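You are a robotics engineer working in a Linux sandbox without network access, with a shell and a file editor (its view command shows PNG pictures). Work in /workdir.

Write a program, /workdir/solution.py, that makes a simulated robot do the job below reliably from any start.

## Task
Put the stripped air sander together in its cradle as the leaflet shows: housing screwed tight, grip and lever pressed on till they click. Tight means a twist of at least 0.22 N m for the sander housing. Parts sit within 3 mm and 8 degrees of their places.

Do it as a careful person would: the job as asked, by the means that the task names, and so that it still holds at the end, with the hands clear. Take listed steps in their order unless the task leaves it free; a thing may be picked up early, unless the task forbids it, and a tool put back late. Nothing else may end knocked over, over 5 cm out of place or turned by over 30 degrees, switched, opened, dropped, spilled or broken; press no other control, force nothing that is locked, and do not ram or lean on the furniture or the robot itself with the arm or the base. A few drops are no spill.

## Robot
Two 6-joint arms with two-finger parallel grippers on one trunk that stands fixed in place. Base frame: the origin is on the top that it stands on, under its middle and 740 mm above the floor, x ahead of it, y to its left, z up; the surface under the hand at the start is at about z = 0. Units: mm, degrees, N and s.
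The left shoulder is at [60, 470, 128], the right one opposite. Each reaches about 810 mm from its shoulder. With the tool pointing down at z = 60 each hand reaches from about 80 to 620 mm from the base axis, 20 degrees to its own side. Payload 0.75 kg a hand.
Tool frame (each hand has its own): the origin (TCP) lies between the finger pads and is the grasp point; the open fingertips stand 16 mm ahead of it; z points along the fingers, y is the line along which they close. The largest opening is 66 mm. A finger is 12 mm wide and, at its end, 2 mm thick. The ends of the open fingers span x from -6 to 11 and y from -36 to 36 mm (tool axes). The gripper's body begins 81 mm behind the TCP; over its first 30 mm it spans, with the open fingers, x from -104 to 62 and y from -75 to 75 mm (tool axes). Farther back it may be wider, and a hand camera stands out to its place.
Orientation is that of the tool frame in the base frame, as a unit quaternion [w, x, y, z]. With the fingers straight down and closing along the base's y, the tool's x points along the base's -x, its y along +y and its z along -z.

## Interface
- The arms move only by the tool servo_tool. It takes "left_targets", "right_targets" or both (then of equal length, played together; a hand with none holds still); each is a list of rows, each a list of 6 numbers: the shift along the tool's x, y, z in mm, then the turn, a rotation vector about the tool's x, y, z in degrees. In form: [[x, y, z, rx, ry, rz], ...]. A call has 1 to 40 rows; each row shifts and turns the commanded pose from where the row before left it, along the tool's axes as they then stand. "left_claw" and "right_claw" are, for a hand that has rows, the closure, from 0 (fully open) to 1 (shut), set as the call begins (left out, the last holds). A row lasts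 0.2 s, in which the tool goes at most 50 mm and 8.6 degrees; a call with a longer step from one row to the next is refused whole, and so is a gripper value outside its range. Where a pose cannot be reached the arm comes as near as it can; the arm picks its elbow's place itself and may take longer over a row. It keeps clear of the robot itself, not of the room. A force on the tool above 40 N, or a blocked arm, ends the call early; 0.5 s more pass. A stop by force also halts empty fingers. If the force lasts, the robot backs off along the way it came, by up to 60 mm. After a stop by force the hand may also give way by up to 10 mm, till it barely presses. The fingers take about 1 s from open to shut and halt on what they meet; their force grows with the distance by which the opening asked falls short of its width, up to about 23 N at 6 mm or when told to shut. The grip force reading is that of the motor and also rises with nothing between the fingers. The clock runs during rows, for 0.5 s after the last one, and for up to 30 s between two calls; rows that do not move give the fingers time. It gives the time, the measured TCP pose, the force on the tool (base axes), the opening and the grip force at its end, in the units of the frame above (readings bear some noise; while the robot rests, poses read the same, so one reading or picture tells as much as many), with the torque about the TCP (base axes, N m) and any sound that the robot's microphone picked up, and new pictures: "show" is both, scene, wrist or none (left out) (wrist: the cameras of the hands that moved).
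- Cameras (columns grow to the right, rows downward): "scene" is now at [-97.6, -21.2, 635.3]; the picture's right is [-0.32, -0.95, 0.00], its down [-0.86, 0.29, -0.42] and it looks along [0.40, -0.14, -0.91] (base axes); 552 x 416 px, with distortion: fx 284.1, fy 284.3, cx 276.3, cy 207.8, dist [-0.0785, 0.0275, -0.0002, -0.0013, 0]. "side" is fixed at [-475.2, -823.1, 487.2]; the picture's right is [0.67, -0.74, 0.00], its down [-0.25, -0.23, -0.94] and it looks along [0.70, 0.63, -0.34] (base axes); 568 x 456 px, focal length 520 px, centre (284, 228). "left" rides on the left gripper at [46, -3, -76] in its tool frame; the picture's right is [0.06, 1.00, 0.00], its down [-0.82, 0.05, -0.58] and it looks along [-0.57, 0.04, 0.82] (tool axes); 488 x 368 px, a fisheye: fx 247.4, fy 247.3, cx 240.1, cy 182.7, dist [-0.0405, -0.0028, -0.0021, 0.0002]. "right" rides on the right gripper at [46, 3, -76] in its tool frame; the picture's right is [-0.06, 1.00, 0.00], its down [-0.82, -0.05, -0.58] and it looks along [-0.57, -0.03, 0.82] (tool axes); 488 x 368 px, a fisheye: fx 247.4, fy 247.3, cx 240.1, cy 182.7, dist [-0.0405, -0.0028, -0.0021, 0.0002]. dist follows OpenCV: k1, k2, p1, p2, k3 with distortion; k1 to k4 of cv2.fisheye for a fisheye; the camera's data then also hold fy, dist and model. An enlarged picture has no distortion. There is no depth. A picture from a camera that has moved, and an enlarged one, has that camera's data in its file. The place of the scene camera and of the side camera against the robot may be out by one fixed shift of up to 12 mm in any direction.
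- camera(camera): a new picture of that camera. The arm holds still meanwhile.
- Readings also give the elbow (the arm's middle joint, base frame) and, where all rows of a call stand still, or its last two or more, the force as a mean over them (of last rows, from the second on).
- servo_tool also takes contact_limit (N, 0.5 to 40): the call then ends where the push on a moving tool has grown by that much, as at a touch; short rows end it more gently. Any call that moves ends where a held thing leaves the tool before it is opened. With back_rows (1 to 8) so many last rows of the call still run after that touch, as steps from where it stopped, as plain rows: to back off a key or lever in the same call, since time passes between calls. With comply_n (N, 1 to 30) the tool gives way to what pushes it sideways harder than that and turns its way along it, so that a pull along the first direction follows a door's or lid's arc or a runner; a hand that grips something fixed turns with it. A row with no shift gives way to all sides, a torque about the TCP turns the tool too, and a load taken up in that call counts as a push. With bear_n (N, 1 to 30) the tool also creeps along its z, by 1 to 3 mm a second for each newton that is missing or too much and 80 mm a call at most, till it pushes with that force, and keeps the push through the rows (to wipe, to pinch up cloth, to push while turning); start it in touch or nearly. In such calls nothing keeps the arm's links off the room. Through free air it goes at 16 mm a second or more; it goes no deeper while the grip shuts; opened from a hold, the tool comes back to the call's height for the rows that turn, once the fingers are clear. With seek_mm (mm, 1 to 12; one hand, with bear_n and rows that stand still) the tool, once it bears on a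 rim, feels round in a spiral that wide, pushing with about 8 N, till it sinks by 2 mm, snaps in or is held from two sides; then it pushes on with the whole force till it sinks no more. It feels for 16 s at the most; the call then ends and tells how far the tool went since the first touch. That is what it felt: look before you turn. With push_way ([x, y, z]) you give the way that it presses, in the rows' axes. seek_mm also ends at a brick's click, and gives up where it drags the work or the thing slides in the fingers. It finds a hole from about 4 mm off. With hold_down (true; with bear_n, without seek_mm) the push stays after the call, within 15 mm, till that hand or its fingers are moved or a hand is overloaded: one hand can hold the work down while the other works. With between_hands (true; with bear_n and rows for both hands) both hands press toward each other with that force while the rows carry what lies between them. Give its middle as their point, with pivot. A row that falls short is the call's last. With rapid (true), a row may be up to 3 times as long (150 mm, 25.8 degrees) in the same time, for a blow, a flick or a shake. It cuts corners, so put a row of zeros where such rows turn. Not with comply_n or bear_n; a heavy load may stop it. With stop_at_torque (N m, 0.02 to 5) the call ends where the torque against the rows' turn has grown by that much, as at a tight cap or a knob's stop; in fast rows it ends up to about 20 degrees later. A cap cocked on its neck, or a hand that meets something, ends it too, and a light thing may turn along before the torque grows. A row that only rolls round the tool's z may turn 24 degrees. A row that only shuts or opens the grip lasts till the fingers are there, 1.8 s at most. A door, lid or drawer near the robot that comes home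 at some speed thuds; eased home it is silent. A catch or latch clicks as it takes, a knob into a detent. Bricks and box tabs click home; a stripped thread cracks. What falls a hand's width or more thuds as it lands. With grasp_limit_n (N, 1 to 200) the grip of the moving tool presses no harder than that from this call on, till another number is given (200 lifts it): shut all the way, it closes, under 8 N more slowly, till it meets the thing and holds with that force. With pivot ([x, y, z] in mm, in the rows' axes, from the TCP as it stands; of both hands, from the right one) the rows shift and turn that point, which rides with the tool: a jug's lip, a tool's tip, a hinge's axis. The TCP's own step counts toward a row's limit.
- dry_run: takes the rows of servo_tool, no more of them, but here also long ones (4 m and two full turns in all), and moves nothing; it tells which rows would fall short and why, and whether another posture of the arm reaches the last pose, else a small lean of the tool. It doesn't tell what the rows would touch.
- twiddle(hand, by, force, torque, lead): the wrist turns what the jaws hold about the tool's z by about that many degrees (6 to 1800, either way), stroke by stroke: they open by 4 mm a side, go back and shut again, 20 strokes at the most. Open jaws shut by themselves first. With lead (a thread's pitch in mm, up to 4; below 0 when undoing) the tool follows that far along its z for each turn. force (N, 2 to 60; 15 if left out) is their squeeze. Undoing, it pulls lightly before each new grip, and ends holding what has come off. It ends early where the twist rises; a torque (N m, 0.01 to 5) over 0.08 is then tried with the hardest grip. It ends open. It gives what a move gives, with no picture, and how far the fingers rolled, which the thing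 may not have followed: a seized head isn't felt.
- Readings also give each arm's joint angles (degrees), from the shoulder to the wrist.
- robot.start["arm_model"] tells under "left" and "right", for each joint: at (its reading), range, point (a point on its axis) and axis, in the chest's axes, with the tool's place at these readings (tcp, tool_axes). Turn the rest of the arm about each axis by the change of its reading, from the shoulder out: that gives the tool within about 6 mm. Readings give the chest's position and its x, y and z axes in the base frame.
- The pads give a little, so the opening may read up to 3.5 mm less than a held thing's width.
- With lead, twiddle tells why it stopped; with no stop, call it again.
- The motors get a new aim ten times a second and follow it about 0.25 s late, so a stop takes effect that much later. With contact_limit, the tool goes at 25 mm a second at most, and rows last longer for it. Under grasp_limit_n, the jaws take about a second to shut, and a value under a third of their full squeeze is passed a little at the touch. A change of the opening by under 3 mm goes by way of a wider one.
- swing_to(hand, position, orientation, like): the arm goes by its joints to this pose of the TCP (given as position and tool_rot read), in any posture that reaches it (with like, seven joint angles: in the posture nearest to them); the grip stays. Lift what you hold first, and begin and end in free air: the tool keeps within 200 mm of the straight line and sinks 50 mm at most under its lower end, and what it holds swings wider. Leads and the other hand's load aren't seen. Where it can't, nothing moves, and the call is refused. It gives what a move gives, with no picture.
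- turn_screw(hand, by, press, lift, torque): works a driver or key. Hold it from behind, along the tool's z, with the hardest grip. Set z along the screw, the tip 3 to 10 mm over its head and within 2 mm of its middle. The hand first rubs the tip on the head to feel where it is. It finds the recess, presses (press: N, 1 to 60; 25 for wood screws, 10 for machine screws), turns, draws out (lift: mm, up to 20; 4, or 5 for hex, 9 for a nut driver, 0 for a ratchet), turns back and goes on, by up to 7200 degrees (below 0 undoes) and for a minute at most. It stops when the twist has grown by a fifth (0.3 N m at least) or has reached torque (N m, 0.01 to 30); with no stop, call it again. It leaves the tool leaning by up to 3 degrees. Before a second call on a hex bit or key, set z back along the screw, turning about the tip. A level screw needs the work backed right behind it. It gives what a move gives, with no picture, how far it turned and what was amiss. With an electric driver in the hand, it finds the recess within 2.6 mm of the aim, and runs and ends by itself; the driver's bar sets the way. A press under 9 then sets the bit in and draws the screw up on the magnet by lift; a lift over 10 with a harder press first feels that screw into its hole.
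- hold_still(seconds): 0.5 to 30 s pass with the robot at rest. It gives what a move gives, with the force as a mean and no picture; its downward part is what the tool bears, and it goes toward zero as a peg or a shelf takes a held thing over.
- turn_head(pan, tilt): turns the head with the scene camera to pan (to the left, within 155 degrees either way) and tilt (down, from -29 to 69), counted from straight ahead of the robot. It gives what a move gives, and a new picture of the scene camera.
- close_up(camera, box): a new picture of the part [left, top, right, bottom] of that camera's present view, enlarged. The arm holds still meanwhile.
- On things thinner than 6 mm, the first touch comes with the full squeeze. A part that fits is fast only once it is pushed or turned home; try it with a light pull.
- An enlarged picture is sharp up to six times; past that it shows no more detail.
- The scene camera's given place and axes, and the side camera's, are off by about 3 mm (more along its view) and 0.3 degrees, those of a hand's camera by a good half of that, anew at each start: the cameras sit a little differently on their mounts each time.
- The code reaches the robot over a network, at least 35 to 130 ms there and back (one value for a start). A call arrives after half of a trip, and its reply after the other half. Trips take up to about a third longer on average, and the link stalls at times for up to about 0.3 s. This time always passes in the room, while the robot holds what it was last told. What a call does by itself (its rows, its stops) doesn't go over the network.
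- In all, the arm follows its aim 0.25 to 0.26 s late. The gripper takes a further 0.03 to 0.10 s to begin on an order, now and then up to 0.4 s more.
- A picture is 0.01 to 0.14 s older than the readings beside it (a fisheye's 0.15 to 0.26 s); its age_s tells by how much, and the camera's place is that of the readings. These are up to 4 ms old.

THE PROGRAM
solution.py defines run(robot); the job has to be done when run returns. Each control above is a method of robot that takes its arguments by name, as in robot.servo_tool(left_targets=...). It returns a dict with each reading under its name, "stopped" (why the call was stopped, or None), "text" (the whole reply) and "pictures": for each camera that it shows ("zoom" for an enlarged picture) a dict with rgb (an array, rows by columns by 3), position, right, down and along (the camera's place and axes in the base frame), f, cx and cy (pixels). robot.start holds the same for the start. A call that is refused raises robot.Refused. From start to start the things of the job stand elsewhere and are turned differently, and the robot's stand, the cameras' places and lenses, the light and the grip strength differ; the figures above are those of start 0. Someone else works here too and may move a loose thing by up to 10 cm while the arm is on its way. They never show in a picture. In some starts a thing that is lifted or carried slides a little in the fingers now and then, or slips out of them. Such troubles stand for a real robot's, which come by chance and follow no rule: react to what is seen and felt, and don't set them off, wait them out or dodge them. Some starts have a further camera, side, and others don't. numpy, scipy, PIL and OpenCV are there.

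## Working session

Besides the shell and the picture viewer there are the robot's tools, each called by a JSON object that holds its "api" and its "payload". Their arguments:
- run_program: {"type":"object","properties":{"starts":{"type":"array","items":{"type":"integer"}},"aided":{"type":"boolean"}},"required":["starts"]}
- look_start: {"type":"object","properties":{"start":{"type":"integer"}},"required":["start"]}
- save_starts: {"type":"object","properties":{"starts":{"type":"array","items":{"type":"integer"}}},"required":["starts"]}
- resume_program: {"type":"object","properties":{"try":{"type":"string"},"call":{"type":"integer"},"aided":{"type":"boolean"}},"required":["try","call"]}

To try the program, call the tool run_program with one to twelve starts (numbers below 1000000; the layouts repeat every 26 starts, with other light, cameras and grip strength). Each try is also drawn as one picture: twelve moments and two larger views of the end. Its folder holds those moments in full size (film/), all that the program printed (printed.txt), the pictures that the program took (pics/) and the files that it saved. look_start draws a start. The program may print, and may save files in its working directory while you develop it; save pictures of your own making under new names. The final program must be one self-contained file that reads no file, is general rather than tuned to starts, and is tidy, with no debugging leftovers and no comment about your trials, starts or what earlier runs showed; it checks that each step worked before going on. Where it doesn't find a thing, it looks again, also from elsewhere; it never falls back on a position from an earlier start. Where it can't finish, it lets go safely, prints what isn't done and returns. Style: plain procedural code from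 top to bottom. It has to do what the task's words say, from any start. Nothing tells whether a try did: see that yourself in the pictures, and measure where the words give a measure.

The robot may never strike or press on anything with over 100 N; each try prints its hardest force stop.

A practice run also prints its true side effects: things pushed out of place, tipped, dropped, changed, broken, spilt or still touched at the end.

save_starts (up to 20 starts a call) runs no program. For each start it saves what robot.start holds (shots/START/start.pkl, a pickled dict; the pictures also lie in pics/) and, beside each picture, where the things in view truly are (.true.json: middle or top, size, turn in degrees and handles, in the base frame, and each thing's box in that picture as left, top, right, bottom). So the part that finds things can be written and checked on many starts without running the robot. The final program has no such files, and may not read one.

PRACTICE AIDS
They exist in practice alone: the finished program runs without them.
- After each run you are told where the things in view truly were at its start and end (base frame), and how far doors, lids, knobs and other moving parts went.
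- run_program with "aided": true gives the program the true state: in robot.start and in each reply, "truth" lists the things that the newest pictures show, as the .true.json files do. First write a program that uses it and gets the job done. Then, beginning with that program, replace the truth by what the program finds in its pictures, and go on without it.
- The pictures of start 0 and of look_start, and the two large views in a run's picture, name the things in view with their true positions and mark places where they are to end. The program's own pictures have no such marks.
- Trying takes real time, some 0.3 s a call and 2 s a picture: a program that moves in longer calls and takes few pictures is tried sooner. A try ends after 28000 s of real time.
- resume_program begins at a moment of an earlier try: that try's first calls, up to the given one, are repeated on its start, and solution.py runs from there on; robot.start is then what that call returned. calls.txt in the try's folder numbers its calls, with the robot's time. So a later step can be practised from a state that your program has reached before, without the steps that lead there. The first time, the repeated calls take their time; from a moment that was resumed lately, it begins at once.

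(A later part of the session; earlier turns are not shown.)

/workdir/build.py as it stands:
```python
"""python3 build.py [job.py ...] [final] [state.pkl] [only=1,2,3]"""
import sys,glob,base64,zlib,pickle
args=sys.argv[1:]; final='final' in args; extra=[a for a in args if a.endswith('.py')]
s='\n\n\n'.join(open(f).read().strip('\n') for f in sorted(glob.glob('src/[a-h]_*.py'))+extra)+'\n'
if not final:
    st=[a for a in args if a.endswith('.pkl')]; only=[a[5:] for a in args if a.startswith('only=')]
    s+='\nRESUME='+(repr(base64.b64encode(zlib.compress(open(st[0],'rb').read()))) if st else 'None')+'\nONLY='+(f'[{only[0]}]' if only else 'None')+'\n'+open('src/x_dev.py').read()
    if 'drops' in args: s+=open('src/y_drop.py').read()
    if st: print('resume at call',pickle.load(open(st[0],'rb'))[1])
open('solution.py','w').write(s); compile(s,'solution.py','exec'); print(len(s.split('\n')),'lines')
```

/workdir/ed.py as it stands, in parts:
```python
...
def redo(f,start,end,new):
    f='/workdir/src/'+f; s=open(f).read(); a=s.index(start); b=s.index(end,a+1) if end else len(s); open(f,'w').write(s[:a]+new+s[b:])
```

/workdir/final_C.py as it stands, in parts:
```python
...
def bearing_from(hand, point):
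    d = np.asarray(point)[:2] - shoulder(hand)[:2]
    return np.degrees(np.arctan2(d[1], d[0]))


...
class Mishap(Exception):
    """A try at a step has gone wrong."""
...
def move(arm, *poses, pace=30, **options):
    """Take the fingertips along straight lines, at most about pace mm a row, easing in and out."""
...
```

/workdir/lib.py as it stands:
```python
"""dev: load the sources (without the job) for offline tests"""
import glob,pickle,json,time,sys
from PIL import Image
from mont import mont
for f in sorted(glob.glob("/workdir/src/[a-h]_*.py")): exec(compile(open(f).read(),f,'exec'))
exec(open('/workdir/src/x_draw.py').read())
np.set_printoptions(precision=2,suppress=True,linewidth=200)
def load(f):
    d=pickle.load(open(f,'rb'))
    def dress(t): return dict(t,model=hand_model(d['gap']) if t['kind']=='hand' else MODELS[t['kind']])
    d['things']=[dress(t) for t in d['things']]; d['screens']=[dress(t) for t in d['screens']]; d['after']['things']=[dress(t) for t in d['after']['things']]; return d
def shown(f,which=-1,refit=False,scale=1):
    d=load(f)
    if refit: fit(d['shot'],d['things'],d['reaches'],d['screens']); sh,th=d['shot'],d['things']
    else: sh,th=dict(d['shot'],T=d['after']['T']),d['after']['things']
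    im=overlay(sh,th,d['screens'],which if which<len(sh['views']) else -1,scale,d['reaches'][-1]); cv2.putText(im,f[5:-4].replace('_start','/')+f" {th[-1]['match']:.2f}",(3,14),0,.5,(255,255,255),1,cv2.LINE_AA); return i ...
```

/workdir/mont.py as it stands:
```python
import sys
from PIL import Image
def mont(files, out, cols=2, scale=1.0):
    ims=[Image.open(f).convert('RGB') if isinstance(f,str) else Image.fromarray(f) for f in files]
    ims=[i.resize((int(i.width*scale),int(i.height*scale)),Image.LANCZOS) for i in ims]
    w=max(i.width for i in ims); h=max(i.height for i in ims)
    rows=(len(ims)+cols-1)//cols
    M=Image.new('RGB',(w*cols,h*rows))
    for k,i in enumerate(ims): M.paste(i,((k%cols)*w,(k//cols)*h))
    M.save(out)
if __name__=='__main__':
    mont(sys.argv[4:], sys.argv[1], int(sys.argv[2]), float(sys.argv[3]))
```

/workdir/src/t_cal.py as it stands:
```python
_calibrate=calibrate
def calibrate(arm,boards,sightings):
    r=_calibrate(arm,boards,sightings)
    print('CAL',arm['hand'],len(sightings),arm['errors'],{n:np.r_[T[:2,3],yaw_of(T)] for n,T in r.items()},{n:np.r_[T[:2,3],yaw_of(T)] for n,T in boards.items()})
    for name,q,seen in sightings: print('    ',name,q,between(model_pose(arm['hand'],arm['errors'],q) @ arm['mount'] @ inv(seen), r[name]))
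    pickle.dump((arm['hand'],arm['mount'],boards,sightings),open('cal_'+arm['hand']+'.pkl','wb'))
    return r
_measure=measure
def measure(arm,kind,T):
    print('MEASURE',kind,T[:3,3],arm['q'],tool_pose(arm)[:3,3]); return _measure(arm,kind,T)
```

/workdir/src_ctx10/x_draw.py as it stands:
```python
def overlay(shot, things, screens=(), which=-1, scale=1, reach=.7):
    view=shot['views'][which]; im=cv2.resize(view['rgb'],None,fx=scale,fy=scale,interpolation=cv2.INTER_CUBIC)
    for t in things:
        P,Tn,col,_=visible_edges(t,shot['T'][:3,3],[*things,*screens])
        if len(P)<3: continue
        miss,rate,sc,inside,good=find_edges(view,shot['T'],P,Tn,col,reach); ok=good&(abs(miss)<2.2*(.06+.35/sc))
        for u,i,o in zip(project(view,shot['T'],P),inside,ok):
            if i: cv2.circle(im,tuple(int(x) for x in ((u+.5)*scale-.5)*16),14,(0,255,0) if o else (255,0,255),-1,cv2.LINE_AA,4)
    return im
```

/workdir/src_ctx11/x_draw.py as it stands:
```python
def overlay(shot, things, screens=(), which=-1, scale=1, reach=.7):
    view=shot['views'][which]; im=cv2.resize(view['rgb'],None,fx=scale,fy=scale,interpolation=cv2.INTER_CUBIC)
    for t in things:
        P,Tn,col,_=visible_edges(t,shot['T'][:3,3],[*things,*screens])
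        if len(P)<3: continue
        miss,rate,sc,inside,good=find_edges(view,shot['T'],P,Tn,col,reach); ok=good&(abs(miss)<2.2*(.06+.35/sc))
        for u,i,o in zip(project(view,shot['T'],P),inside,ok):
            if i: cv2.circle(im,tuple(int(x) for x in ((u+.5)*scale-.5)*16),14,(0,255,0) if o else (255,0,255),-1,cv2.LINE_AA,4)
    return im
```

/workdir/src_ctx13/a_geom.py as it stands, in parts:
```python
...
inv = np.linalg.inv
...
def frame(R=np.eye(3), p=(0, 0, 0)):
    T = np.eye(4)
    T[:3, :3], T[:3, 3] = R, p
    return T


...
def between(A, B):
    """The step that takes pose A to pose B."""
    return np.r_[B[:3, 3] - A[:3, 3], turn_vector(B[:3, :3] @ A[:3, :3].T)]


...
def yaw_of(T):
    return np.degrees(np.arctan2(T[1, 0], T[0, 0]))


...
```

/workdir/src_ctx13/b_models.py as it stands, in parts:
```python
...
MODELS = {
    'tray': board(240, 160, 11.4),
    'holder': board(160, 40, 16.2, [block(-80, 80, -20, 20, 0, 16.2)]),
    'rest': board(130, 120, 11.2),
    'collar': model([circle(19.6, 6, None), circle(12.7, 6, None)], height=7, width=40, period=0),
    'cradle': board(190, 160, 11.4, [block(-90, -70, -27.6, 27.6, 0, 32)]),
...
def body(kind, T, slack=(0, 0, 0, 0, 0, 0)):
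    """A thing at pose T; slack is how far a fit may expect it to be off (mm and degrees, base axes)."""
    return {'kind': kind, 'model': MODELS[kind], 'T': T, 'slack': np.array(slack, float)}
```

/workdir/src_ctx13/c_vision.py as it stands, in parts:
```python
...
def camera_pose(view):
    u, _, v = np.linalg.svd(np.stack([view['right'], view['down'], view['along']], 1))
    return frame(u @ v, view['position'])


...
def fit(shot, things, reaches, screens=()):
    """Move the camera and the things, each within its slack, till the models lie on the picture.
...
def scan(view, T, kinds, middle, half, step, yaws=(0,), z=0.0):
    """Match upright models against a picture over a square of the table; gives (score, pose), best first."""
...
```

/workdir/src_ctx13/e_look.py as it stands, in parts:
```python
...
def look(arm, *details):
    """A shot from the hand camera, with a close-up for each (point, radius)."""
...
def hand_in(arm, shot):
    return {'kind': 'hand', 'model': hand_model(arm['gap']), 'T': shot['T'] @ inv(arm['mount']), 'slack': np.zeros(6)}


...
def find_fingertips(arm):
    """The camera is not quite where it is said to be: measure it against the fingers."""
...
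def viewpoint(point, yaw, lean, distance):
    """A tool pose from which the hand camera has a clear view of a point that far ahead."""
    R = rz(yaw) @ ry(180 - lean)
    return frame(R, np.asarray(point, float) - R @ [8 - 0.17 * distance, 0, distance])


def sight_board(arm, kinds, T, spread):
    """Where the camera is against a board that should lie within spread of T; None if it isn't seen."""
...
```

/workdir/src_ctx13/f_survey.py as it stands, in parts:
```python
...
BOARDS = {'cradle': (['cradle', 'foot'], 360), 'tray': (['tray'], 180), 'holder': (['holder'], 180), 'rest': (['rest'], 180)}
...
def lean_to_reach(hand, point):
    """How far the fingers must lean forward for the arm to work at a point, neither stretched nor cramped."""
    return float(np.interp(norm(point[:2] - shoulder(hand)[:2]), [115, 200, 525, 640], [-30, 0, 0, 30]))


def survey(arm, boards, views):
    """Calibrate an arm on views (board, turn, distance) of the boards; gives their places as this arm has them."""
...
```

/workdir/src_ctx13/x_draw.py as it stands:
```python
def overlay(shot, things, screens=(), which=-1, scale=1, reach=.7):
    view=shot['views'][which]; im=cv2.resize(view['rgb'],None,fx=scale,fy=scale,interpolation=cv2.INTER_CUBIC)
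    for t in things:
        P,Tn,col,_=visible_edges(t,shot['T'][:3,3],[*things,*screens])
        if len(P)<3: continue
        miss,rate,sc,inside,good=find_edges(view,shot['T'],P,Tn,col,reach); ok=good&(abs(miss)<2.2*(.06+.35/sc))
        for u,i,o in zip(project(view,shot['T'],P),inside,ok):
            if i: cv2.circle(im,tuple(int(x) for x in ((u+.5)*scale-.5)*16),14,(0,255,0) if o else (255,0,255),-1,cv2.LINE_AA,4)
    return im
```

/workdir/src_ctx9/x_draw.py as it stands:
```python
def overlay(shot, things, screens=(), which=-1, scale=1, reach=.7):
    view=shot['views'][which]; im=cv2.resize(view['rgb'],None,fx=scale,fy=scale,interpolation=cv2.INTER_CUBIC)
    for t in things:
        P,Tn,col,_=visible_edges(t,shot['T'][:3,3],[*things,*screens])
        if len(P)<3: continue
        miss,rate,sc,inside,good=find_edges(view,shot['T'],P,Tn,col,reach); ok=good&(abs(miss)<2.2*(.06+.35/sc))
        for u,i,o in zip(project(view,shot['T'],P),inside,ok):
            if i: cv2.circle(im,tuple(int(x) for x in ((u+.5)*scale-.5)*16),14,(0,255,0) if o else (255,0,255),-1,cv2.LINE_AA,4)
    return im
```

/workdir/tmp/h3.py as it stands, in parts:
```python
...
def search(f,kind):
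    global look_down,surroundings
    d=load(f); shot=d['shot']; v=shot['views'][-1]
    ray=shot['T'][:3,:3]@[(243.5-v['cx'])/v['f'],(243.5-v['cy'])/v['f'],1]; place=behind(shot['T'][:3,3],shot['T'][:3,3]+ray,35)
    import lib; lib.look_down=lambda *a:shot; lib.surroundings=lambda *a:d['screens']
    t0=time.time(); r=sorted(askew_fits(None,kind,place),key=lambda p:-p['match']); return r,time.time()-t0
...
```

{"api": "run_program", "payload": {"starts": [197]}}

```text
start 197: the program ran to its end; ended at 109 s after 83 calls; force stops 0; side effects: none; picture: runs/057_start197/film.png
truly, at the start (base frame, mm): ball bearing middle [162.0, 158.0, 22.0], turned -122.0 degrees; ball bearing middle [205.0, 226.0, 22.0], turned -122.0 degrees; bronze end plate middle [248.0, 293.0, 23.0], turned -92.0 degrees; motor cylinder middle [273.0, 183.0, 29.0], turned -97.0 degrees; slotted rotor middle [230.0, 115.0, 29.0], turned -112.0 degrees; bronze end plate middle [315.0, 251.0, 23.0], turned -162.0 degrees; rotor vane middle [95.0, -79.0, 21.0], turned -68.0 degrees; rotor vane middle [107.0, -109.0, 21.0], turned -68.0 degrees; rotor vane middle [118.0, -139.0, 21.0], turned -68.0 degrees; rotor vane middle [130.0, -168.0, 21.0], turned -68.0 degrees; rotor vane middle [142.0, -198.0, 21.0], turned -68.0 degrees; sander housing middle [388.0, -230.0, 32.0], turned -80.0 degrees; palm grip middle [385.0, -421.0, 24.0], turned -101.0 degrees; paddle lever middle [319.0, -406.0, 36.0], turned -101.0 degrees; sander foot middle [270.0, -37.0, 47.0], turned -90.0 degrees; motor parts board middle [239.0, 204.0, 9.0], turned -122.0 degrees
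truly, at the end (base frame, mm): ball bearing middle [271.0, -50.0, 48.0], turned -119.0 degrees; ball bearing middle [205.0, 226.0, 22.0], turned -122.0 degrees; bronze end plate middle [248.0, 293.0, 23.0], turned -92.0 degrees; motor cylinder middle [273.0, 183.0, 29.0], turned -97.0 degrees; slotted rotor middle [230.0, 115.0, 29.0], turned -112.0 degrees; bronze end plate middle [315.0, 251.0, 23.0], turned -162.0 degrees; rotor vane middle [95.0, -79.0, 21.0], turned -68.0 degrees; rotor vane middle [107.0, -109.0, 21.0], turned -68.0 degrees; rotor vane middle [118.0, -139.0, 21.0], turned -68.0 degrees; rotor vane middle [130.0, -168.0, 21.0], turned -68.0 degrees; rotor vane middle [142.0, -198.0, 21.0], turned -68.0 degrees; sander housing middle [388.0, -230.0, 32.0], turned -80.0 degrees; palm grip middle [385.0, -421.0, 24.0], turned -101.0 degrees; paddle lever middle [319.0, -406.0, 36.0], turned -101.0 degrees; lever rest middle [356.0, -415.0, 28.0], turned -101.0 degrees; motor parts board middle [239.0, 204.0, 9.0], turned -122.0 degrees
                                                                                                                                                                                                                                                                                                                                                                                                                                                                                                                                                                                                                                                                                                                                                                                                                                                                                                                                                                                                                                                                                                                                                                                                                                                                                                                                                                            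                                                                                                                                                                                                                                                                                                                                                                                                                                                                                                                                                                                                                                                                                                                                                                                                                                                                                                                                                                                                                                                                                                                                                                                                           
real 158 |
```

```bash
cd /workdir && cut -c1-260 runs/057_start197/printed.txt | head -120
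```

```text
== step 0 at call 0 t 0
   [f001_cradle c4]  cradle m0.98/175 [-1.93  0.31  0.    0.    0.   -0.07]
   [f002_tray c5]  tray m1.00/200 [-0.2  -0.03  0.    0.    0.   -0.2 ]
   [f003_holder c6]  holder m1.00/100 [-0.21 -0.17  0.    0.    0.   -0.36]
   [f004_rest c7]  rest m0.91/125 [-2.7  -1.34  0.    0.    0.    0.29]
   [f005_hand c10]  hand m0.99/154 [ 0.67  0.6  -4.78  0.    0.    0.  ]
   [f006_rest c12] [ 6.81 -2.35  0.63  0.5   1.23 -0.16] rest m0.92/122 
CAL right 1 [-0.17  0.02  0.05  0.69  1.03 -0.06  0.    0.    0.   -0.01 -0.03 -0.01  0.01 -0.  ] {'rest': array([ 351.25, -414.77,   78.25])} {'cradle': array([268.07, -55.69, -90.07]), 'tray': array([237.8 , 195.97,  57.8 ]), 'holder': array([ 117.79, -144.1
     rest [ 10.36 -16.11 114.34  -0.06  81.54  -0.3 ] [ 0.   -0.01  0.01  0.02  0.01  0.  ]
   [f007_holder c15] [10.29 -6.28  0.39  1.2   2.2   0.3 ] holder m1.00/100 
CAL right 2 [-0.58 -0.71  0.88  1.89  0.7  -0.63 -0.41  0.1  -0.02 -0.06  0.02 -0.06  0.02 -0.01] {'holder': array([ 111.77, -144.49,  111.25]), 'rest': array([ 347.94, -408.97,   78.23])} {'cradle': array([268.07, -55.69, -90.07]), 'tray': array([237.8 , 195.
     rest [ 10.36 -16.11 114.34  -0.06  81.54  -0.3 ] [ 0.01 -0.03 -0.35 -1.29  0.23  0.  ]
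     holder [ 80.01  -8.24 110.37  -0.79  76.47  -0.3 ] [0.02 0.   0.34 0.52 1.07 0.01]
   [f008_foot c18] [-3.6  -0.35 -1.64  0.2  -0.62  0.07] cradle m1.00/144  foot m0.80/257 
CAL right 3 [-0.63 -0.29  0.46  1.64  0.37 -0.67 -0.31  0.08  0.01 -0.03 -0.02  0.01  0.2  -0.01] {'cradle': array([267.21, -50.72, -90.13]), 'holder': array([ 114.42, -141.12,  111.29]), 'rest': array([ 352.1 , -410.35,   78.26])} {'cradle': array([268.07, -5
     rest [ 10.36 -16.11 114.34  -0.06  81.54  -0.3 ] [-0.   -0.03 -0.44 -0.99  0.39  0.  ]
     holder [ 80.01  -8.24 110.37  -0.79  76.47  -0.3 ] [ 0.01 -0.01  0.64  0.48  1.4   0.01]
     cradle [  61.31   23.15   69.72   -1.99   86.74 -102.2 ] [ 0.   -0.02 -0.13  0.1  -0.09  0.  ]
   [f009_foot c21] [ 0.06  2.51  0.38 -0.16 -0.25 -0.08] cradle m1.00/146  foot m0.87/262 
CAL right 4 [-0.4  -0.39  0.51  1.51  0.48 -0.29 -0.28  0.08 -0.07 -0.29 -0.01  0.14  0.13 -0.  ] {'cradle': array([265.64, -50.12, -90.24]), 'holder': array([ 114.57, -141.84,  111.16]), 'rest': array([ 351.5 , -411.06,   78.13])} {'cradle': array([268.07, -5
     rest [ 10.36 -16.11 114.34  -0.06  81.54  -0.3 ] [-0.   -0.02 -0.44 -0.73  0.41  0.  ]
     holder [ 80.01  -8.24 110.37  -0.79  76.47  -0.3 ] [ 0.01 -0.01  0.59  0.55  1.65  0.01]
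     cradle [  61.31   23.15   69.72   -1.99   86.74 -102.2 ] [-0.11  0.11 -0.3   0.11 -0.06  0.04]
     cradle [64.41 16.6  73.56 -1.79 89.44  0.9 ] [ 0.12 -0.13  0.19 -0.02 -0.02 -0.03]
   [f010_foot c24] [ 0.23 -2.44  0.25  0.06  0.14  0.06] cradle m1.00/160  foot m0.90/259 
CAL right 5 [-0.44 -0.43  0.54  1.54  0.46 -0.37 -0.26  0.08  0.05 -0.19 -0.    0.15  0.18 -0.  ] {'cradle': array([265.84, -50.51, -90.23]), 'holder': array([ 114.48, -142.09,  111.19]), 'rest': array([ 351.23, -411.01,   78.16])} {'cradle': array([268.07, -5
     rest [ 10.36 -16.11 114.34  -0.06  81.54  -0.3 ] [ 0.   -0.02 -0.45 -0.75  0.39  0.  ]
     holder [ 80.01  -8.24 110.37  -0.79  76.47  -0.3 ] [ 0.01 -0.01  0.58  0.57  1.63  0.01]
     cradle [  61.31   23.15   69.72   -1.99   86.74 -102.2 ] [-0.29 -0.06 -0.34  0.08 -0.03  0.02]
     cradle [64.41 16.6  73.56 -1.79 89.44  0.9 ] [ 0.42 -0.26  0.17  0.   -0.05 -0.05]
     cradle [ 66.78  23.43  68.99  -1.61  86.92 102.9 ] [-0.1   0.31  0.06  0.01  0.07  0.04]
   [f011_hand c29]  hand m1.00/154 [0.71 1.98 1.2  0.   0.   0.  ]
   [f012_tray c31] [ 1.97 -4.68  1.05  0.64  0.95 -0.82] tray m0.58/192 
   [f013_tray c31] [-6.25 -7.17  0.08  2.71 -2.55  0.42] tray m0.69/126 
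   [f014_foot c34] [-15.14 -14.7   -5.09   2.56  -3.31   2.56] cradle m1.00/151  foot m0.85/232 
CAL left 1 [ 0.95  0.68 -0.07 -3.43  0.6  -2.18  0.08 -0.01 -0.02 -0.01 -0.01 -0.03  0.02  0.02] {'cradle': array([269.8 , -48.  , -89.85])} {'cradle': array([268.07, -55.69, -90.07]), 'tray': array([237.8 , 195.97,  57.8 ]), 'holder': array([ 117.79, -144.17,
     cradle [68.51 18.75 73.1   0.1  75.93  0.  ] [-0.01 -0.03  0.01  0.05 -0.03 -0.  ]
   [f015_foot c37] [ 0.48  0.   -0.04 -0.02  0.01 -0.03] cradle m1.00/153  foot m0.80/230 
CAL left 2 [ 0.84  0.65 -0.03 -3.38  0.58 -2.45  0.08 -0.   -0.06 -0.05  0.   -0.01  0.01  0.02] {'cradle': array([270.13, -47.67, -89.99])} {'cradle': array([268.07, -55.69, -90.07]), 'tray': array([237.8 , 195.97,  57.8 ]), 'holder': array([ 117.79, -144.17,
     cradle [68.51 18.75 73.1   0.1  75.93  0.  ] [-0.13  0.01  0.03  0.05 -0.04  0.01]
     cradle [70.29 25.14 70.23 -0.91 73.75 26.2 ] [ 0.12 -0.04 -0.03 -0.01  0.   -0.01]
   [f016_tray c40] [ 1.27  0.75  0.23 -0.01 -0.09 -0.04] tray m0.99/189 
CAL left 3 [ 1.03  0.74 -0.18 -3.41  0.6  -2.34  0.11 -0.01 -0.1  -0.08  0.   -0.02  0.02  0.02] {'cradle': array([268.83, -48.97, -90.07]), 'tray': array([238.88, 206.09,  57.77])} {'cradle': array([268.07, -55.69, -90.07]), 'tray': array([237.8 , 195.97,  57
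     cradle [68.51 18.75 73.1   0.1  75.93  0.  ] [-0.16  0.03 -0.    0.07 -0.02  0.01]
     cradle [70.29 25.14 70.23 -0.91 73.75 26.2 ] [ 0.16 -0.05  0.03  0.01  0.02 -0.01]
     tray [ 55.98 -12.2  105.82   3.59  85.01   2.3 ] [-0.   -0.03 -0.02 -0.   -0.05  0.  ]
== step 1 at call 40 t 52.1
   [f017_bearing c43]  bearing m1.00/101 [ 0.45  0.21 -0.04  0.    0.    0.  ]
MEASURE bearing [162.83 159.8   17.96] [ 70.65  -2.22 127.22   3.62  44.62   2.  ] [162.64 158.09  57.42]
   [f018_bearing c46]  bearing m1.00/101 [-2.97 -1.54  0.72  0.    0.    0.  ]
   settle c47 True [-0.1 -0.5  3. ] [-0.1 -0.1  0. ]
   lower to 23.2 c50 True [-0.9 -0.2  8.3] [-1.  -0.   2.4] [-1.  -0.4  0. ] [-0.   0.1 -0.1] F [0.0, -0.9, 2.0]
   take_hold c52 26.3
   [f019_foot c57] [ 0.16 -0.27  0.39  0.09 -0.01 -0.02] cradle m0.94/94  foot m0.77/201 [ 0.01  0.07  0.    0.    0.   -0.53]
   [f020_bearing c57]  bearing m0.99/101 [-0.55 -0.11 -0.11 -0.16  0.22  0.  ]
   check_held c57 (array([ 3.41, -0.03, 19.5 ]), array([ 0.14,  0.06, -0.99]), 26.3)
   settle c58 True [-0.5 -0.4  1.9] [ 0.3 -0.  -0.1]
   lower to 45.3 c75 True [-0.6 -0.9 51.9] [-0.8  0.1 47.3] [-0.5 -0.4 45.2] [-0.8 -0.4 41.3] [-0.9 -0.2 38.1] [-0.8 -0.  34.4] [-0.6 -0.3 30.8] [-0.8 -0.5 27.7] [-0.8 -0.3 24.8] [-0.8 -0.4 21.3] [-0.8 -0.5 18.2] [-1.2 -0.3 15. ] [-1.1 -0.3 11.5] [-1.3  0.2  7
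   [f021_foot c81] [ 0.14 -0.3   0.45  0.01  0.02 -0.06] cradle m1.00/112  foot m0.75/251 [ 0.34  0.14  0.    0.    0.   -0.05]
   [f022_bearing c81]  bearing m0.99/79 [ 0.26  0.14 -0.46  0.02  0.01  0.  ]
   inspect c81 ('bearing', array([ 0.26,  0.14, -0.46,  0.02,  0.01,  0.  ]), array([43.54,  0.  ]))
The sander is assembled.
                                                                                                                                                                                                                                                                    
real 158 | 
```

```bash
cd /workdir && cat > tmp/r197.py <<'EOF'
from lib import *
def pic(run,name):
    v=json.load(open(f'runs/{run}/pics/{name}.json')); v['rgb']=np.array(Image.open(f'runs/{run}/pics/{name}.png').convert('RGB')); return v
run='056_start197'
hand,mount,boards,sight=pickle.load(open('runs/057_start197/cal_left.pkl','rb'))
nominal=frame(np.array([[0.06,1,0],[-0.82,0.05,-0.58],[-0.57,0.04,0.82]]).T,(46,-3,-76))
v0=pic(run,'000_left')
print(sorted(glob.glob(f'runs/{run}/pics/*left.png'))[:8])
d=load('runs/057_start197/f012_tray.pkl'); print(d['shot']['T'], d['things'][0]['T'])
wide,zoom=pic(run,'037_left'),pic(run,'038_zoom')
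Tcam=camera_pose(wide); 
d2=load('runs/057_start197/f011_hand.pkl')
# mount correction of the rerun
before=d2['shot']['T']; f=d2['things'][0]['T']; m0=inv(f)@before
Tcam=Tcam@inv(m0)@mount
arm={'mount':mount,'gap':65.9}
T=boards['tray']; shot={'views':[wide,zoom],'T':Tcam}
ims=[]
for s,guess in scan(wide,Tcam,['tray'],T[:2,3],60,3,yaw_of(T)+np.arange(-9,10,1.5))[:3]:
    trial=dict(shot,T=T@inv(guess)@Tcam,slack=np.array([25,25,12,4,4,4.]))
    th=[body('tray',T)]; sc=[hand_in(arm,trial)]
    fit(trial,th,(10,8,6,4,3,2,1.2,.8,.8),sc)
    print(s,between(T,guess),th[0]['match'],th[0]['seen'],between(Tcam,trial['T']))
    ims.append(overlay(trial,th,sc,0,1,.8))
    fit(trial,th,(14,10,8,6,4,3,2,1.2,.8,.8),[hand_in(arm,trial)]); print('   again',th[0]['match'],th[0]['seen'],between(Tcam,trial['T']))
    ims.append(overlay(trial,th,sc,0,1,.8))
for i,im in enumerate(ims): Image.fromarray(im).save(f'tmp/o{i}.png')
EOF
PYTHONPATH=$PYTHONPATH:. python3 tmp/r197.py && python3 mont.py tmp/m197b.png 3 1 tmp/o[0-5].png
grep -h -o -E "\] (tray|holder|rest|cradle) m[0-9.]+/[0-9]+" /dev/null; grep -h -E "^\s+\[f0[0-2][0-9]_(tray|holder|rest|foot) c([0-9]|[1-4][0-9])\] \[" runs/0[2-5]*/printed.txt | sed -E 's/.*\] (tray|holder|rest|cradle) m([0-9.]+)\/([0-9]+).*/\1 \2/' | sort | uniq -c
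```

```text
['runs/056_start197/pics/000_left.png', 'runs/056_start197/pics/034_left.png', 'runs/056_start197/pics/037_left.png', 'runs/056_start197/pics/040_left.png', 'runs/056_start197/pics/044_left.png', 'runs/056_start197/pics/047_left.png', 'runs/056_start197/pics/051_left.png', 'runs/056_start197/pics/054_left.png']
[[  0.88  -0.39  -0.28 286.08]
 [ -0.47  -0.72  -0.51 267.12]
 [ -0.     0.58  -0.82 244.9 ]
 [  0.     0.     0.     1.  ]] [[  0.53  -0.85   0.   237.8 ]
 [  0.85   0.53   0.   195.97]
 [  0.     0.     1.     0.  ]
 [  0.     0.     0.     1.  ]]
0.7152993083000183 [-15.  -15.    0.    0.    0.    4.5] 0.581151832460733 191 [22.96  7.32  0.37  0.44  1.13 -5.32]
   again 0.5767195767195767 189 [23.27  7.4   0.21  0.42  1.19 -5.35]
0.44312435388565063 [21. 48.  0.  0.  0.  6.] 0.704 125 [-25.98 -55.63  -0.2    2.81  -2.26  -4.06]
   again 0.72 125 [-26.95 -55.24  -0.21   2.74  -2.48  -4.05]
0.25453460216522217 [ 48.  -51.    0.    0.    0.    1.5] 0.1695906432748538 171 [-45.39  50.97   0.45  -0.94  -1.11  -2.96]
   again 0.23809523809523808 168 [-38.85  45.92  -0.32  -1.44  -2.03  -2.11]
      3 cradle 0.91
      1 cradle 0.92
      2 cradle 0.93
      1 cradle 0.94
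      1 cradle 0.95
      1 cradle 0.96
      2 cradle 0.97
      1 cradle 0.98
     88 cradle 0.99
    560 cradle 1.00
      1 holder 0.84
      1 holder 0.93
      1 holder 0.94
      1 holder 0.95
      1 holder 0.98
      8 holder 0.99
    119 holder 1.00
      2 rest 0.87
      3 rest 0.88
      2 rest 0.89
     14 rest 0.90
     20 rest 0.91
     76 rest 0.92
      8 rest 0.93
      6 rest 0.94
      1 rest 0.95
      1 tray 0.58
      1 tray 0.69
      2 tray 0.92
      2 tray 0.93
     10 tray 0.94
      9 tray 0.95
     20 tray 0.96
     28 tray 0.97
     20 tray 0.98
     49 tray 0.99
    123 tray 1.00
```

View /workdir/tmp/m197b.png

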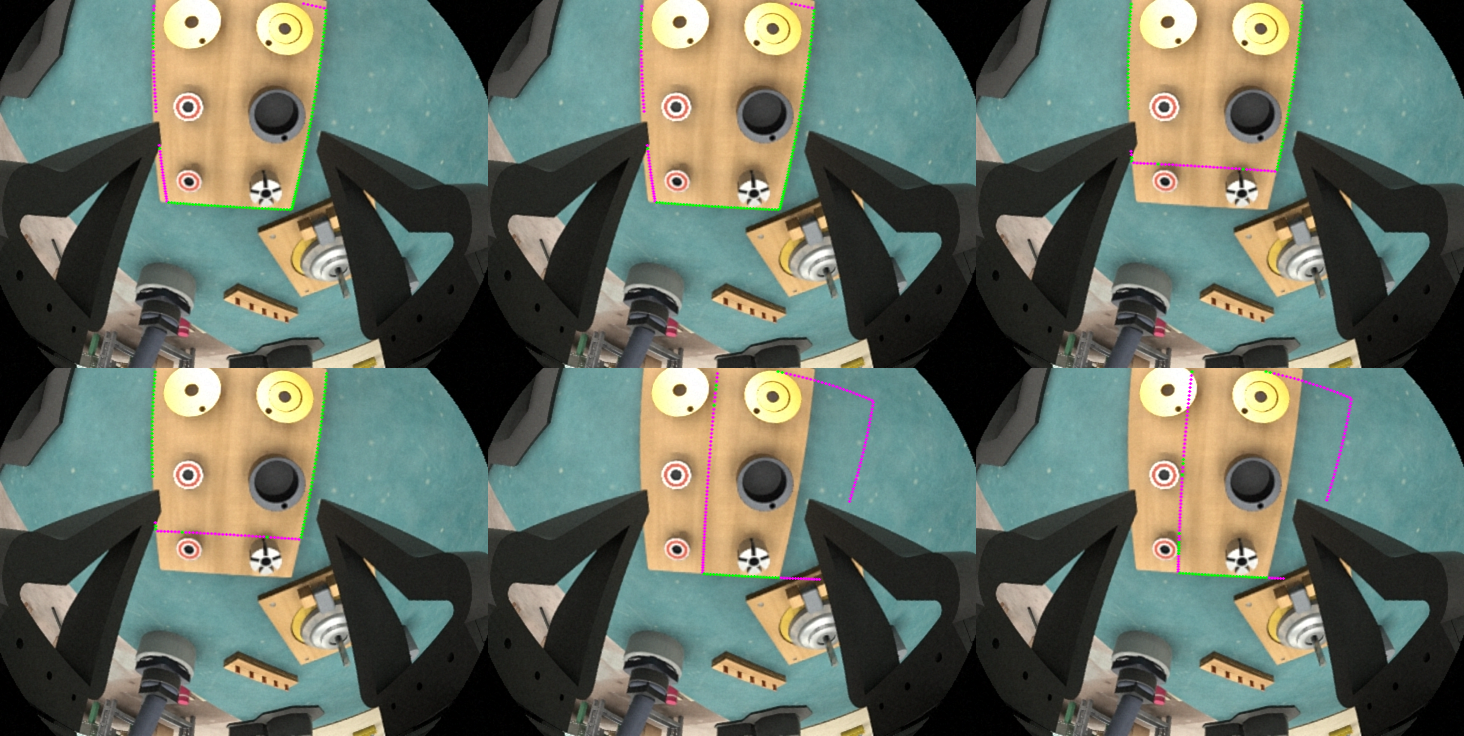

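```bash
cd /workdir && cat > tmp/sb.py <<'EOF'
import glob,re,collections,numpy as np
from lib import MODELS
D=collections.defaultdict(list)
for f in glob.glob('runs/0[2-5]*/printed.txt'):
    L=open(f).read().split('\n')
    if not L or 'step 0 at' not in L[0]: continue
    for l in L[1:]:
        if l.startswith('== step'): break
        m=re.match(r'\s+\[f\d+_(tray|holder|rest|foot) c\d+\] \[.*?\] (tray|holder|rest|cradle) m([\d.]+)/(\d+)',l)
        if m: D[m[2]].append((float(m[3]),int(m[4])))
for k,v in D.items():
    n=len(MODELS[k]['edges'][0][0]); v=np.array(v); print(k,n,len(v),'match',np.sort(v[:,0])[:6],'seen',np.sort(v[:,1]/n)[:6],'share',np.sort(v[:,0]*v[:,1]/n)[:8])
EOF
PYTHONPATH=$PYTHONPATH:. python3 tmp/sb.py; grep -n "def sight_board" -A14 src/*.py | head -20; grep -n "def survey" src/*.py; cat ed.py
```

```text
rest 125 93 match [0.87 0.88 0.88 0.9  0.9  0.9 ] seen [0.89 0.89 0.9  0.9  0.9  0.9 ] share [0.8  0.8  0.81 0.81 0.81 0.81 0.81 0.81]
holder 100 93 match [0.84 0.93 0.94 0.99 0.99 0.99] seen [1. 1. 1. 1. 1. 1.] share [0.84 0.93 0.94 0.99 0.99 0.99 0.99 0.99]
cradle 175 465 match [0.93 0.95 0.98 0.99 0.99 0.99] seen [0.81 0.81 0.81 0.81 0.81 0.81] share [0.8  0.81 0.81 0.81 0.81 0.81 0.81 0.81]
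tray 200 187 match [0.58 0.69 0.92 0.92 0.93 0.94] seen [0.63 0.68 0.68 0.69 0.7  0.7 ] share [0.43 0.56 0.64 0.64 0.65 0.65 0.67 0.69]
src/e_look.py:51:def sight_board(arm, kinds, T, spread):
src/e_look.py-52-    """Where the camera is against a board that should lie within spread of T; None if it isn't seen."""
src/e_look.py-53-    shot = look(arm, (T[:3, 3], 135))
src/e_look.py-54-    screens = [hand_in(arm, shot)]
src/e_look.py-55-    for _, guess in scan(shot['views'][0], shot['T'], kinds, T[:2, 3], spread, 3, yaw_of(T) + np.arange(-9, 10, 1.5))[:2]:
src/e_look.py-56-        trial = dict(shot, T=T @ inv(guess) @ shot['T'], slack=np.array([25, 25, 12, 4, 4, 4.0]))
src/e_look.py-57-        screens = [hand_in(arm, trial)]
src/e_look.py-58-        things = [body(kind, T) for kind in kinds]
src/e_look.py-59-        fit(trial, things, (10, 8, 6, 4, 3, 2, 1.2, 0.8, 0.8), screens)
src/e_look.py-60-        if things[0]['match'] > 0.7:
src/e_look.py-61-            return inv(T) @ trial['T']
src/e_look.py-62-    return None
src/e_look.py-63-
src/e_look.py-64-
src/e_look.py-65-def calibrate(arm, boards, sightings):
src/f_survey.py:31:def survey(arm, boards, views):
def sub(f,a,b):
    f='/workdir/src/'+f; s=open(f).read(); assert s.count(a)==1,(f,a,s.count(a)); open(f,'w').write(s.replace(a,b))
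def redo(f,start,end,new):
    f='/workdir/src/'+f; s=open(f).read(); a=s.index(start); b=s.index(end,a+1) if end else len(s); open(f,'w').write(s[:a]+new+s[b:])
```

```bash
cd /workdir && python3 - <<'EOF'
from ed import *
redo('e_look.py','def sight_board','def calibrate','''def sight_board(arm, kinds, T, spread):
    """Where the camera is against a board that should lie within spread of T; None if it isn't seen.

    Two sides of a board fit anywhere along it, so nearly all of its outline in view has to match.
    """
    shot = look(arm, (T[:3, 3], 135))
    for _, guess in scan(shot['views'][0], shot['T'], kinds, T[:2, 3], spread, 3, yaw_of(T) + np.arange(-9, 10, 1.5))[:2]:
        trial = dict(shot, T=T @ inv(guess) @ shot['T'], slack=np.array([25, 25, 12, 4, 4, 4.0]))
        things = [body(kind, T) for kind in kinds]
        fit(trial, things, (10, 8, 6, 4, 3, 2, 1.2, 0.8, 0.8), [hand_in(arm, trial)])
        if things[0]['match'] > 0.83:
            return inv(T) @ trial['T']
    return None


''')
redo('f_survey.py','def survey',None,'''def survey(arm, boards, views):
    """Calibrate an arm on views (board, turn, distance) of the boards; gives their places as this arm has them.

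    A view that fails is taken again at the end, when the hand aims better.
    """
    hand, sightings, places = arm['hand'], [], dict(boards)
    have_fingertips, failed = False, []
    for view in itertools.chain(views, failed):
        name, spin, distance = view
        middle = places[name][:3, 3]
        lean = lean_to_reach(hand, middle) * 1.2
        move(arm, viewpoint(middle, bearing_from(hand, middle) + spin, lean, distance), pace=36)
        have_fingertips = have_fingertips or find_fingertips(arm)
        seen = sight_board(arm, BOARDS[name][0], places[name], 60)
        if seen is not None:
            sightings.append((name, arm['q'], seen))
            places.update(calibrate(arm, boards, sightings))
        elif view not in failed:
            failed.append(view)
    if len(sightings) < 3 or not have_fingertips:
        raise Mishap(f'the {hand} hand camera cannot make out the boards')
    return places
''')
EOF
python3 build.py final && diff solution.py final_C.py; python3 - <<'EOF'
import ast,builtins,re
s=open('/workdir/solution.py').read(); t=ast.parse(s)
top={n.name for n in t.body if isinstance(n,(ast.FunctionDef,ast.ClassDef))}|{x.id for n in t.body if isinstance(n,ast.Assign) for g in n.targets for x in ast.walk(g) if isinstance(x,ast.Name)}
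used=[n.id for n in ast.walk(t) if isinstance(n,ast.Name) and isinstance(n.ctx,ast.Load)]
print('unused top',top-set(used))
imports={(a.asname or a.name) for n in t.body if isinstance(n,(ast.Import,ast.ImportFrom)) for a in n.names}
print('unused imports',imports-set(used))
for f in t.body:
    if isinstance(f,ast.FunctionDef):
        st={n.id for n in ast.walk(f) if isinstance(n,ast.Name) and isinstance(n.ctx,ast.Store)}|{a.arg for n in ast.walk(f) if isinstance(n,ast.arguments) for a in n.args+n.kwonlyargs+[x for x in (n.vararg,n.kwarg) if x]}|{n.name for n in ast.walk(f) if isinstance(n,(ast.FunctionDef,ast.ExceptHandler)) and n is not f}
        ld={n.id for n in ast.walk(f) if isinstance(n,ast.Name) and isinstance(n.ctx,ast.Load)}
        u=ld-st-top-imports-set(dir(builtins)); w=st-ld-{'_',None}
        if u or w: print(f.name,'undefined',u,'unused',w)
print([l for l in s.split('\n') if re.search(r'open\(|pickle|truth|debug|start \d|trial run',l)])
EOF
python3 build.py src/t_cal.py only=1,2
```

```text
1681 lines
814,817c814
<     """Where the camera is against a board that should lie within spread of T; None if it isn't seen.
< 
<     Two sides of a board fit anywhere along it, so nearly all of its outline in view has to match.
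<     """
---
>     """Where the camera is against a board that should lie within spread of T; None if it isn't seen."""
818a816
>     screens = [hand_in(arm, shot)]
820a819
>         screens = [hand_in(arm, trial)]
822,823c821,822
<         fit(trial, things, (10, 8, 6, 4, 3, 2, 1.2, 0.8, 0.8), [hand_in(arm, trial)])
<         if things[0]['match'] > 0.83:
---
>         fit(trial, things, (10, 8, 6, 4, 3, 2, 1.2, 0.8, 0.8), screens)
>         if things[0]['match'] > 0.7:
878,881c877
<     """Calibrate an arm on views (board, turn, distance) of the boards; gives their places as this arm has them.
< 
<     A view that fails is taken again at the end, when the hand aims better.
<     """
---
>     """Calibrate an arm on views (board, turn, distance) of the boards; gives their places as this arm has them."""
883,885c879,880
<     have_fingertips, failed = False, []
<     for view in itertools.chain(views, failed):
<         name, spin, distance = view
---
>     have_fingertips = False
>     for name, roll, distance in views:
888c883
<         move(arm, viewpoint(middle, bearing_from(hand, middle) + spin, lean, distance), pace=36)
---
>         move(arm, viewpoint(middle, bearing_from(hand, middle) + roll, lean, distance), pace=36)
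894,895d888
<         elif view not in failed:
<             failed.append(view)
unused top {'run'}
unused imports set()
get_bearings undefined set() unused {'name'}
prepare_vanes undefined set() unused {'name'}
tighten_housing undefined set() unused {'name'}
secure_lever undefined set() unused {'name'}
prepare_lever undefined set() unused {'name'}
[]
1785 lines
```

{"api": "run_program", "payload": {"starts": [197]}}

```text
start 197: the program ran to its end; ended at 167 s after 127 calls; force stops 0; side effects: none; picture: runs/058_start197/film.png
truly, at the start (base frame, mm): ball bearing middle [162.0, 158.0, 22.0], turned -122.0 degrees; ball bearing middle [205.0, 226.0, 22.0], turned -122.0 degrees; bronze end plate middle [248.0, 293.0, 23.0], turned -92.0 degrees; motor cylinder middle [273.0, 183.0, 29.0], turned -97.0 degrees; slotted rotor middle [230.0, 115.0, 29.0], turned -112.0 degrees; bronze end plate middle [315.0, 251.0, 23.0], turned -162.0 degrees; rotor vane middle [95.0, -79.0, 21.0], turned -68.0 degrees; rotor vane middle [107.0, -109.0, 21.0], turned -68.0 degrees; rotor vane middle [118.0, -139.0, 21.0], turned -68.0 degrees; rotor vane middle [130.0, -168.0, 21.0], turned -68.0 degrees; rotor vane middle [142.0, -198.0, 21.0], turned -68.0 degrees; sander housing middle [388.0, -230.0, 32.0], turned -80.0 degrees; palm grip middle [385.0, -421.0, 24.0], turned -101.0 degrees; paddle lever middle [319.0, -406.0, 36.0], turned -101.0 degrees; sander foot middle [270.0, -37.0, 47.0], turned -90.0 degrees; motor parts board middle [239.0, 204.0, 9.0], turned -122.0 degrees
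truly, at the end (base frame, mm): ball bearing middle [270.0, -50.0, 48.0], turned -119.0 degrees; ball bearing middle [205.0, 226.0, 22.0], turned -122.0 degrees; bronze end plate middle [270.0, -50.0, 53.0], turned -91.0 degrees; motor cylinder middle [273.0, 183.0, 29.0], turned -97.0 degrees; slotted rotor middle [230.0, 115.0, 29.0], turned -112.0 degrees; bronze end plate middle [315.0, 251.0, 23.0], turned -162.0 degrees; rotor vane middle [95.0, -79.0, 21.0], turned -68.0 degrees; rotor vane middle [107.0, -109.0, 21.0], turned -68.0 degrees; rotor vane middle [118.0, -139.0, 21.0], turned -68.0 degrees; rotor vane middle [130.0, -168.0, 21.0], turned -68.0 degrees; rotor vane middle [142.0, -198.0, 21.0], turned -68.0 degrees; sander housing middle [388.0, -230.0, 32.0], turned -80.0 degrees; palm grip middle [385.0, -421.0, 24.0], turned -101.0 degrees; paddle lever middle [319.0, -406.0, 36.0], turned -101.0 degrees; lever rest middle [356.0, -415.0, 28.0], turned -101.0 degrees; motor parts board middle [239.0, 204.0, 9.0], turned -122.0 degrees
                                                                                                                                                                                                                                                                                                                                                                                                                                                                                                                                                                                                                                                                                                                                                                                                                                                                                                                                                                                                                                                                                                                                                                                                                                                                                                                                                                            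                                                                                                                                                                                                                                                                                                                                                                                                                                                                                                                                                                                                                                                                                                                                                                                                                                                                                                                                                                                                                                                                                                                                                                                                           
real 283 |
```

```bash
cd /workdir && grep -E "tray|CAL left|MEASURE|_bearing c4|_bearing c5" runs/058_start197/printed.txt | cut -c1-170 | tail -18; python3 build.py final && cp solution.py final_D.py
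```

```text
CAL right 3 [-0.62 -0.27  0.41  1.63  0.4  -0.65 -0.3   0.08  0.02 -0.02 -0.02  0.01  0.21 -0.01] {'cradle': array([267.28, -50.61, -90.12]), 'holder': array([ 114.52, -1
CAL right 4 [-0.41 -0.36  0.47  1.48  0.51 -0.31 -0.28  0.08 -0.08 -0.25 -0.01  0.13  0.12 -0.  ] {'cradle': array([265.83, -50.15, -90.26]), 'holder': array([ 114.73, -1
CAL right 5 [-0.44 -0.38  0.49  1.51  0.48 -0.35 -0.28  0.08  0.01 -0.19 -0.02  0.13  0.17 -0.  ] {'cradle': array([265.96, -50.39, -90.24]), 'holder': array([ 114.63, -1
   [f012_tray c31] [ 2.06 -4.67  1.05  0.67  0.95 -0.82] tray m0.58/192 
   [f013_tray c31] [-4.9  -7.46  0.02  2.89 -2.34  0.4 ] tray m0.69/128 
CAL left 1 [ 0.95  0.7  -0.06 -3.39  0.57 -2.22  0.09 -0.01 -0.02 -0.01 -0.01 -0.03  0.02  0.02] {'cradle': array([269.77, -48.07, -89.84])} {'cradle': array([268.07, -55
CAL left 2 [ 0.83  0.64  0.09 -3.36  0.54 -2.5   0.04  0.01 -0.07 -0.06  0.01 -0.   -0.01  0.02] {'cradle': array([270.06, -47.27, -90.01])} {'cradle': array([268.07, -55
   [f016_tray c40] [ 1.39  0.36  0.65 -0.02 -0.08 -0.01] tray m0.99/190 
CAL left 3 [ 1.02  0.8  -0.22 -3.38  0.63 -2.39  0.09 -0.01 -0.11 -0.09  0.   -0.01 -0.    0.02] {'cradle': array([268.92, -48.98, -90.08]), 'tray': array([239.06, 206.02
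     tray [ 56.25 -12.11 105.65   3.33  84.94   2.3 ] [-0.   -0.03 -0.   -0.   -0.04  0.  ]
   [f017_tray c43] [-3.31 -3.66  0.64  0.13 -0.32 -0.03] tray m1.00/166 
CAL left 4 [ 1.09  0.83 -0.34 -3.44  0.52 -2.27  0.12  0.01  0.01 -0.05  0.04 -0.    0.16  0.02] {'cradle': array([268.82, -49.76, -90.04]), 'tray': array([239.34, 205.5 
     tray [ 56.25 -12.11 105.65   3.33  84.94   2.3 ] [-0.19  0.01 -0.22 -0.04  0.    0.01]
     tray [ 51.2   -9.26 110.72   3.4   77.05 -61.3 ] [ 0.19 -0.04  0.23  0.07 -0.11 -0.01]
   [f018_bearing c46]  bearing m0.99/101 [-0.04  0.23 -0.04  0.    0.    0.  ]
MEASURE bearing [162.8  159.24  17.96] [ 70.47  -2.05 127.27   3.59  44.5    2.1 ] [163.71 157.58  56.29]
   [f019_bearing c49]  bearing m1.00/101 [-2.77 -1.97  0.84  0.    0.    0.  ]
MEASURE lower plate [248.65 294.55  18.05] [ 38.8  -14.14 140.32   9.9   44.94 -31.  ] [247.67 291.9   58.15]
1681 lines
```

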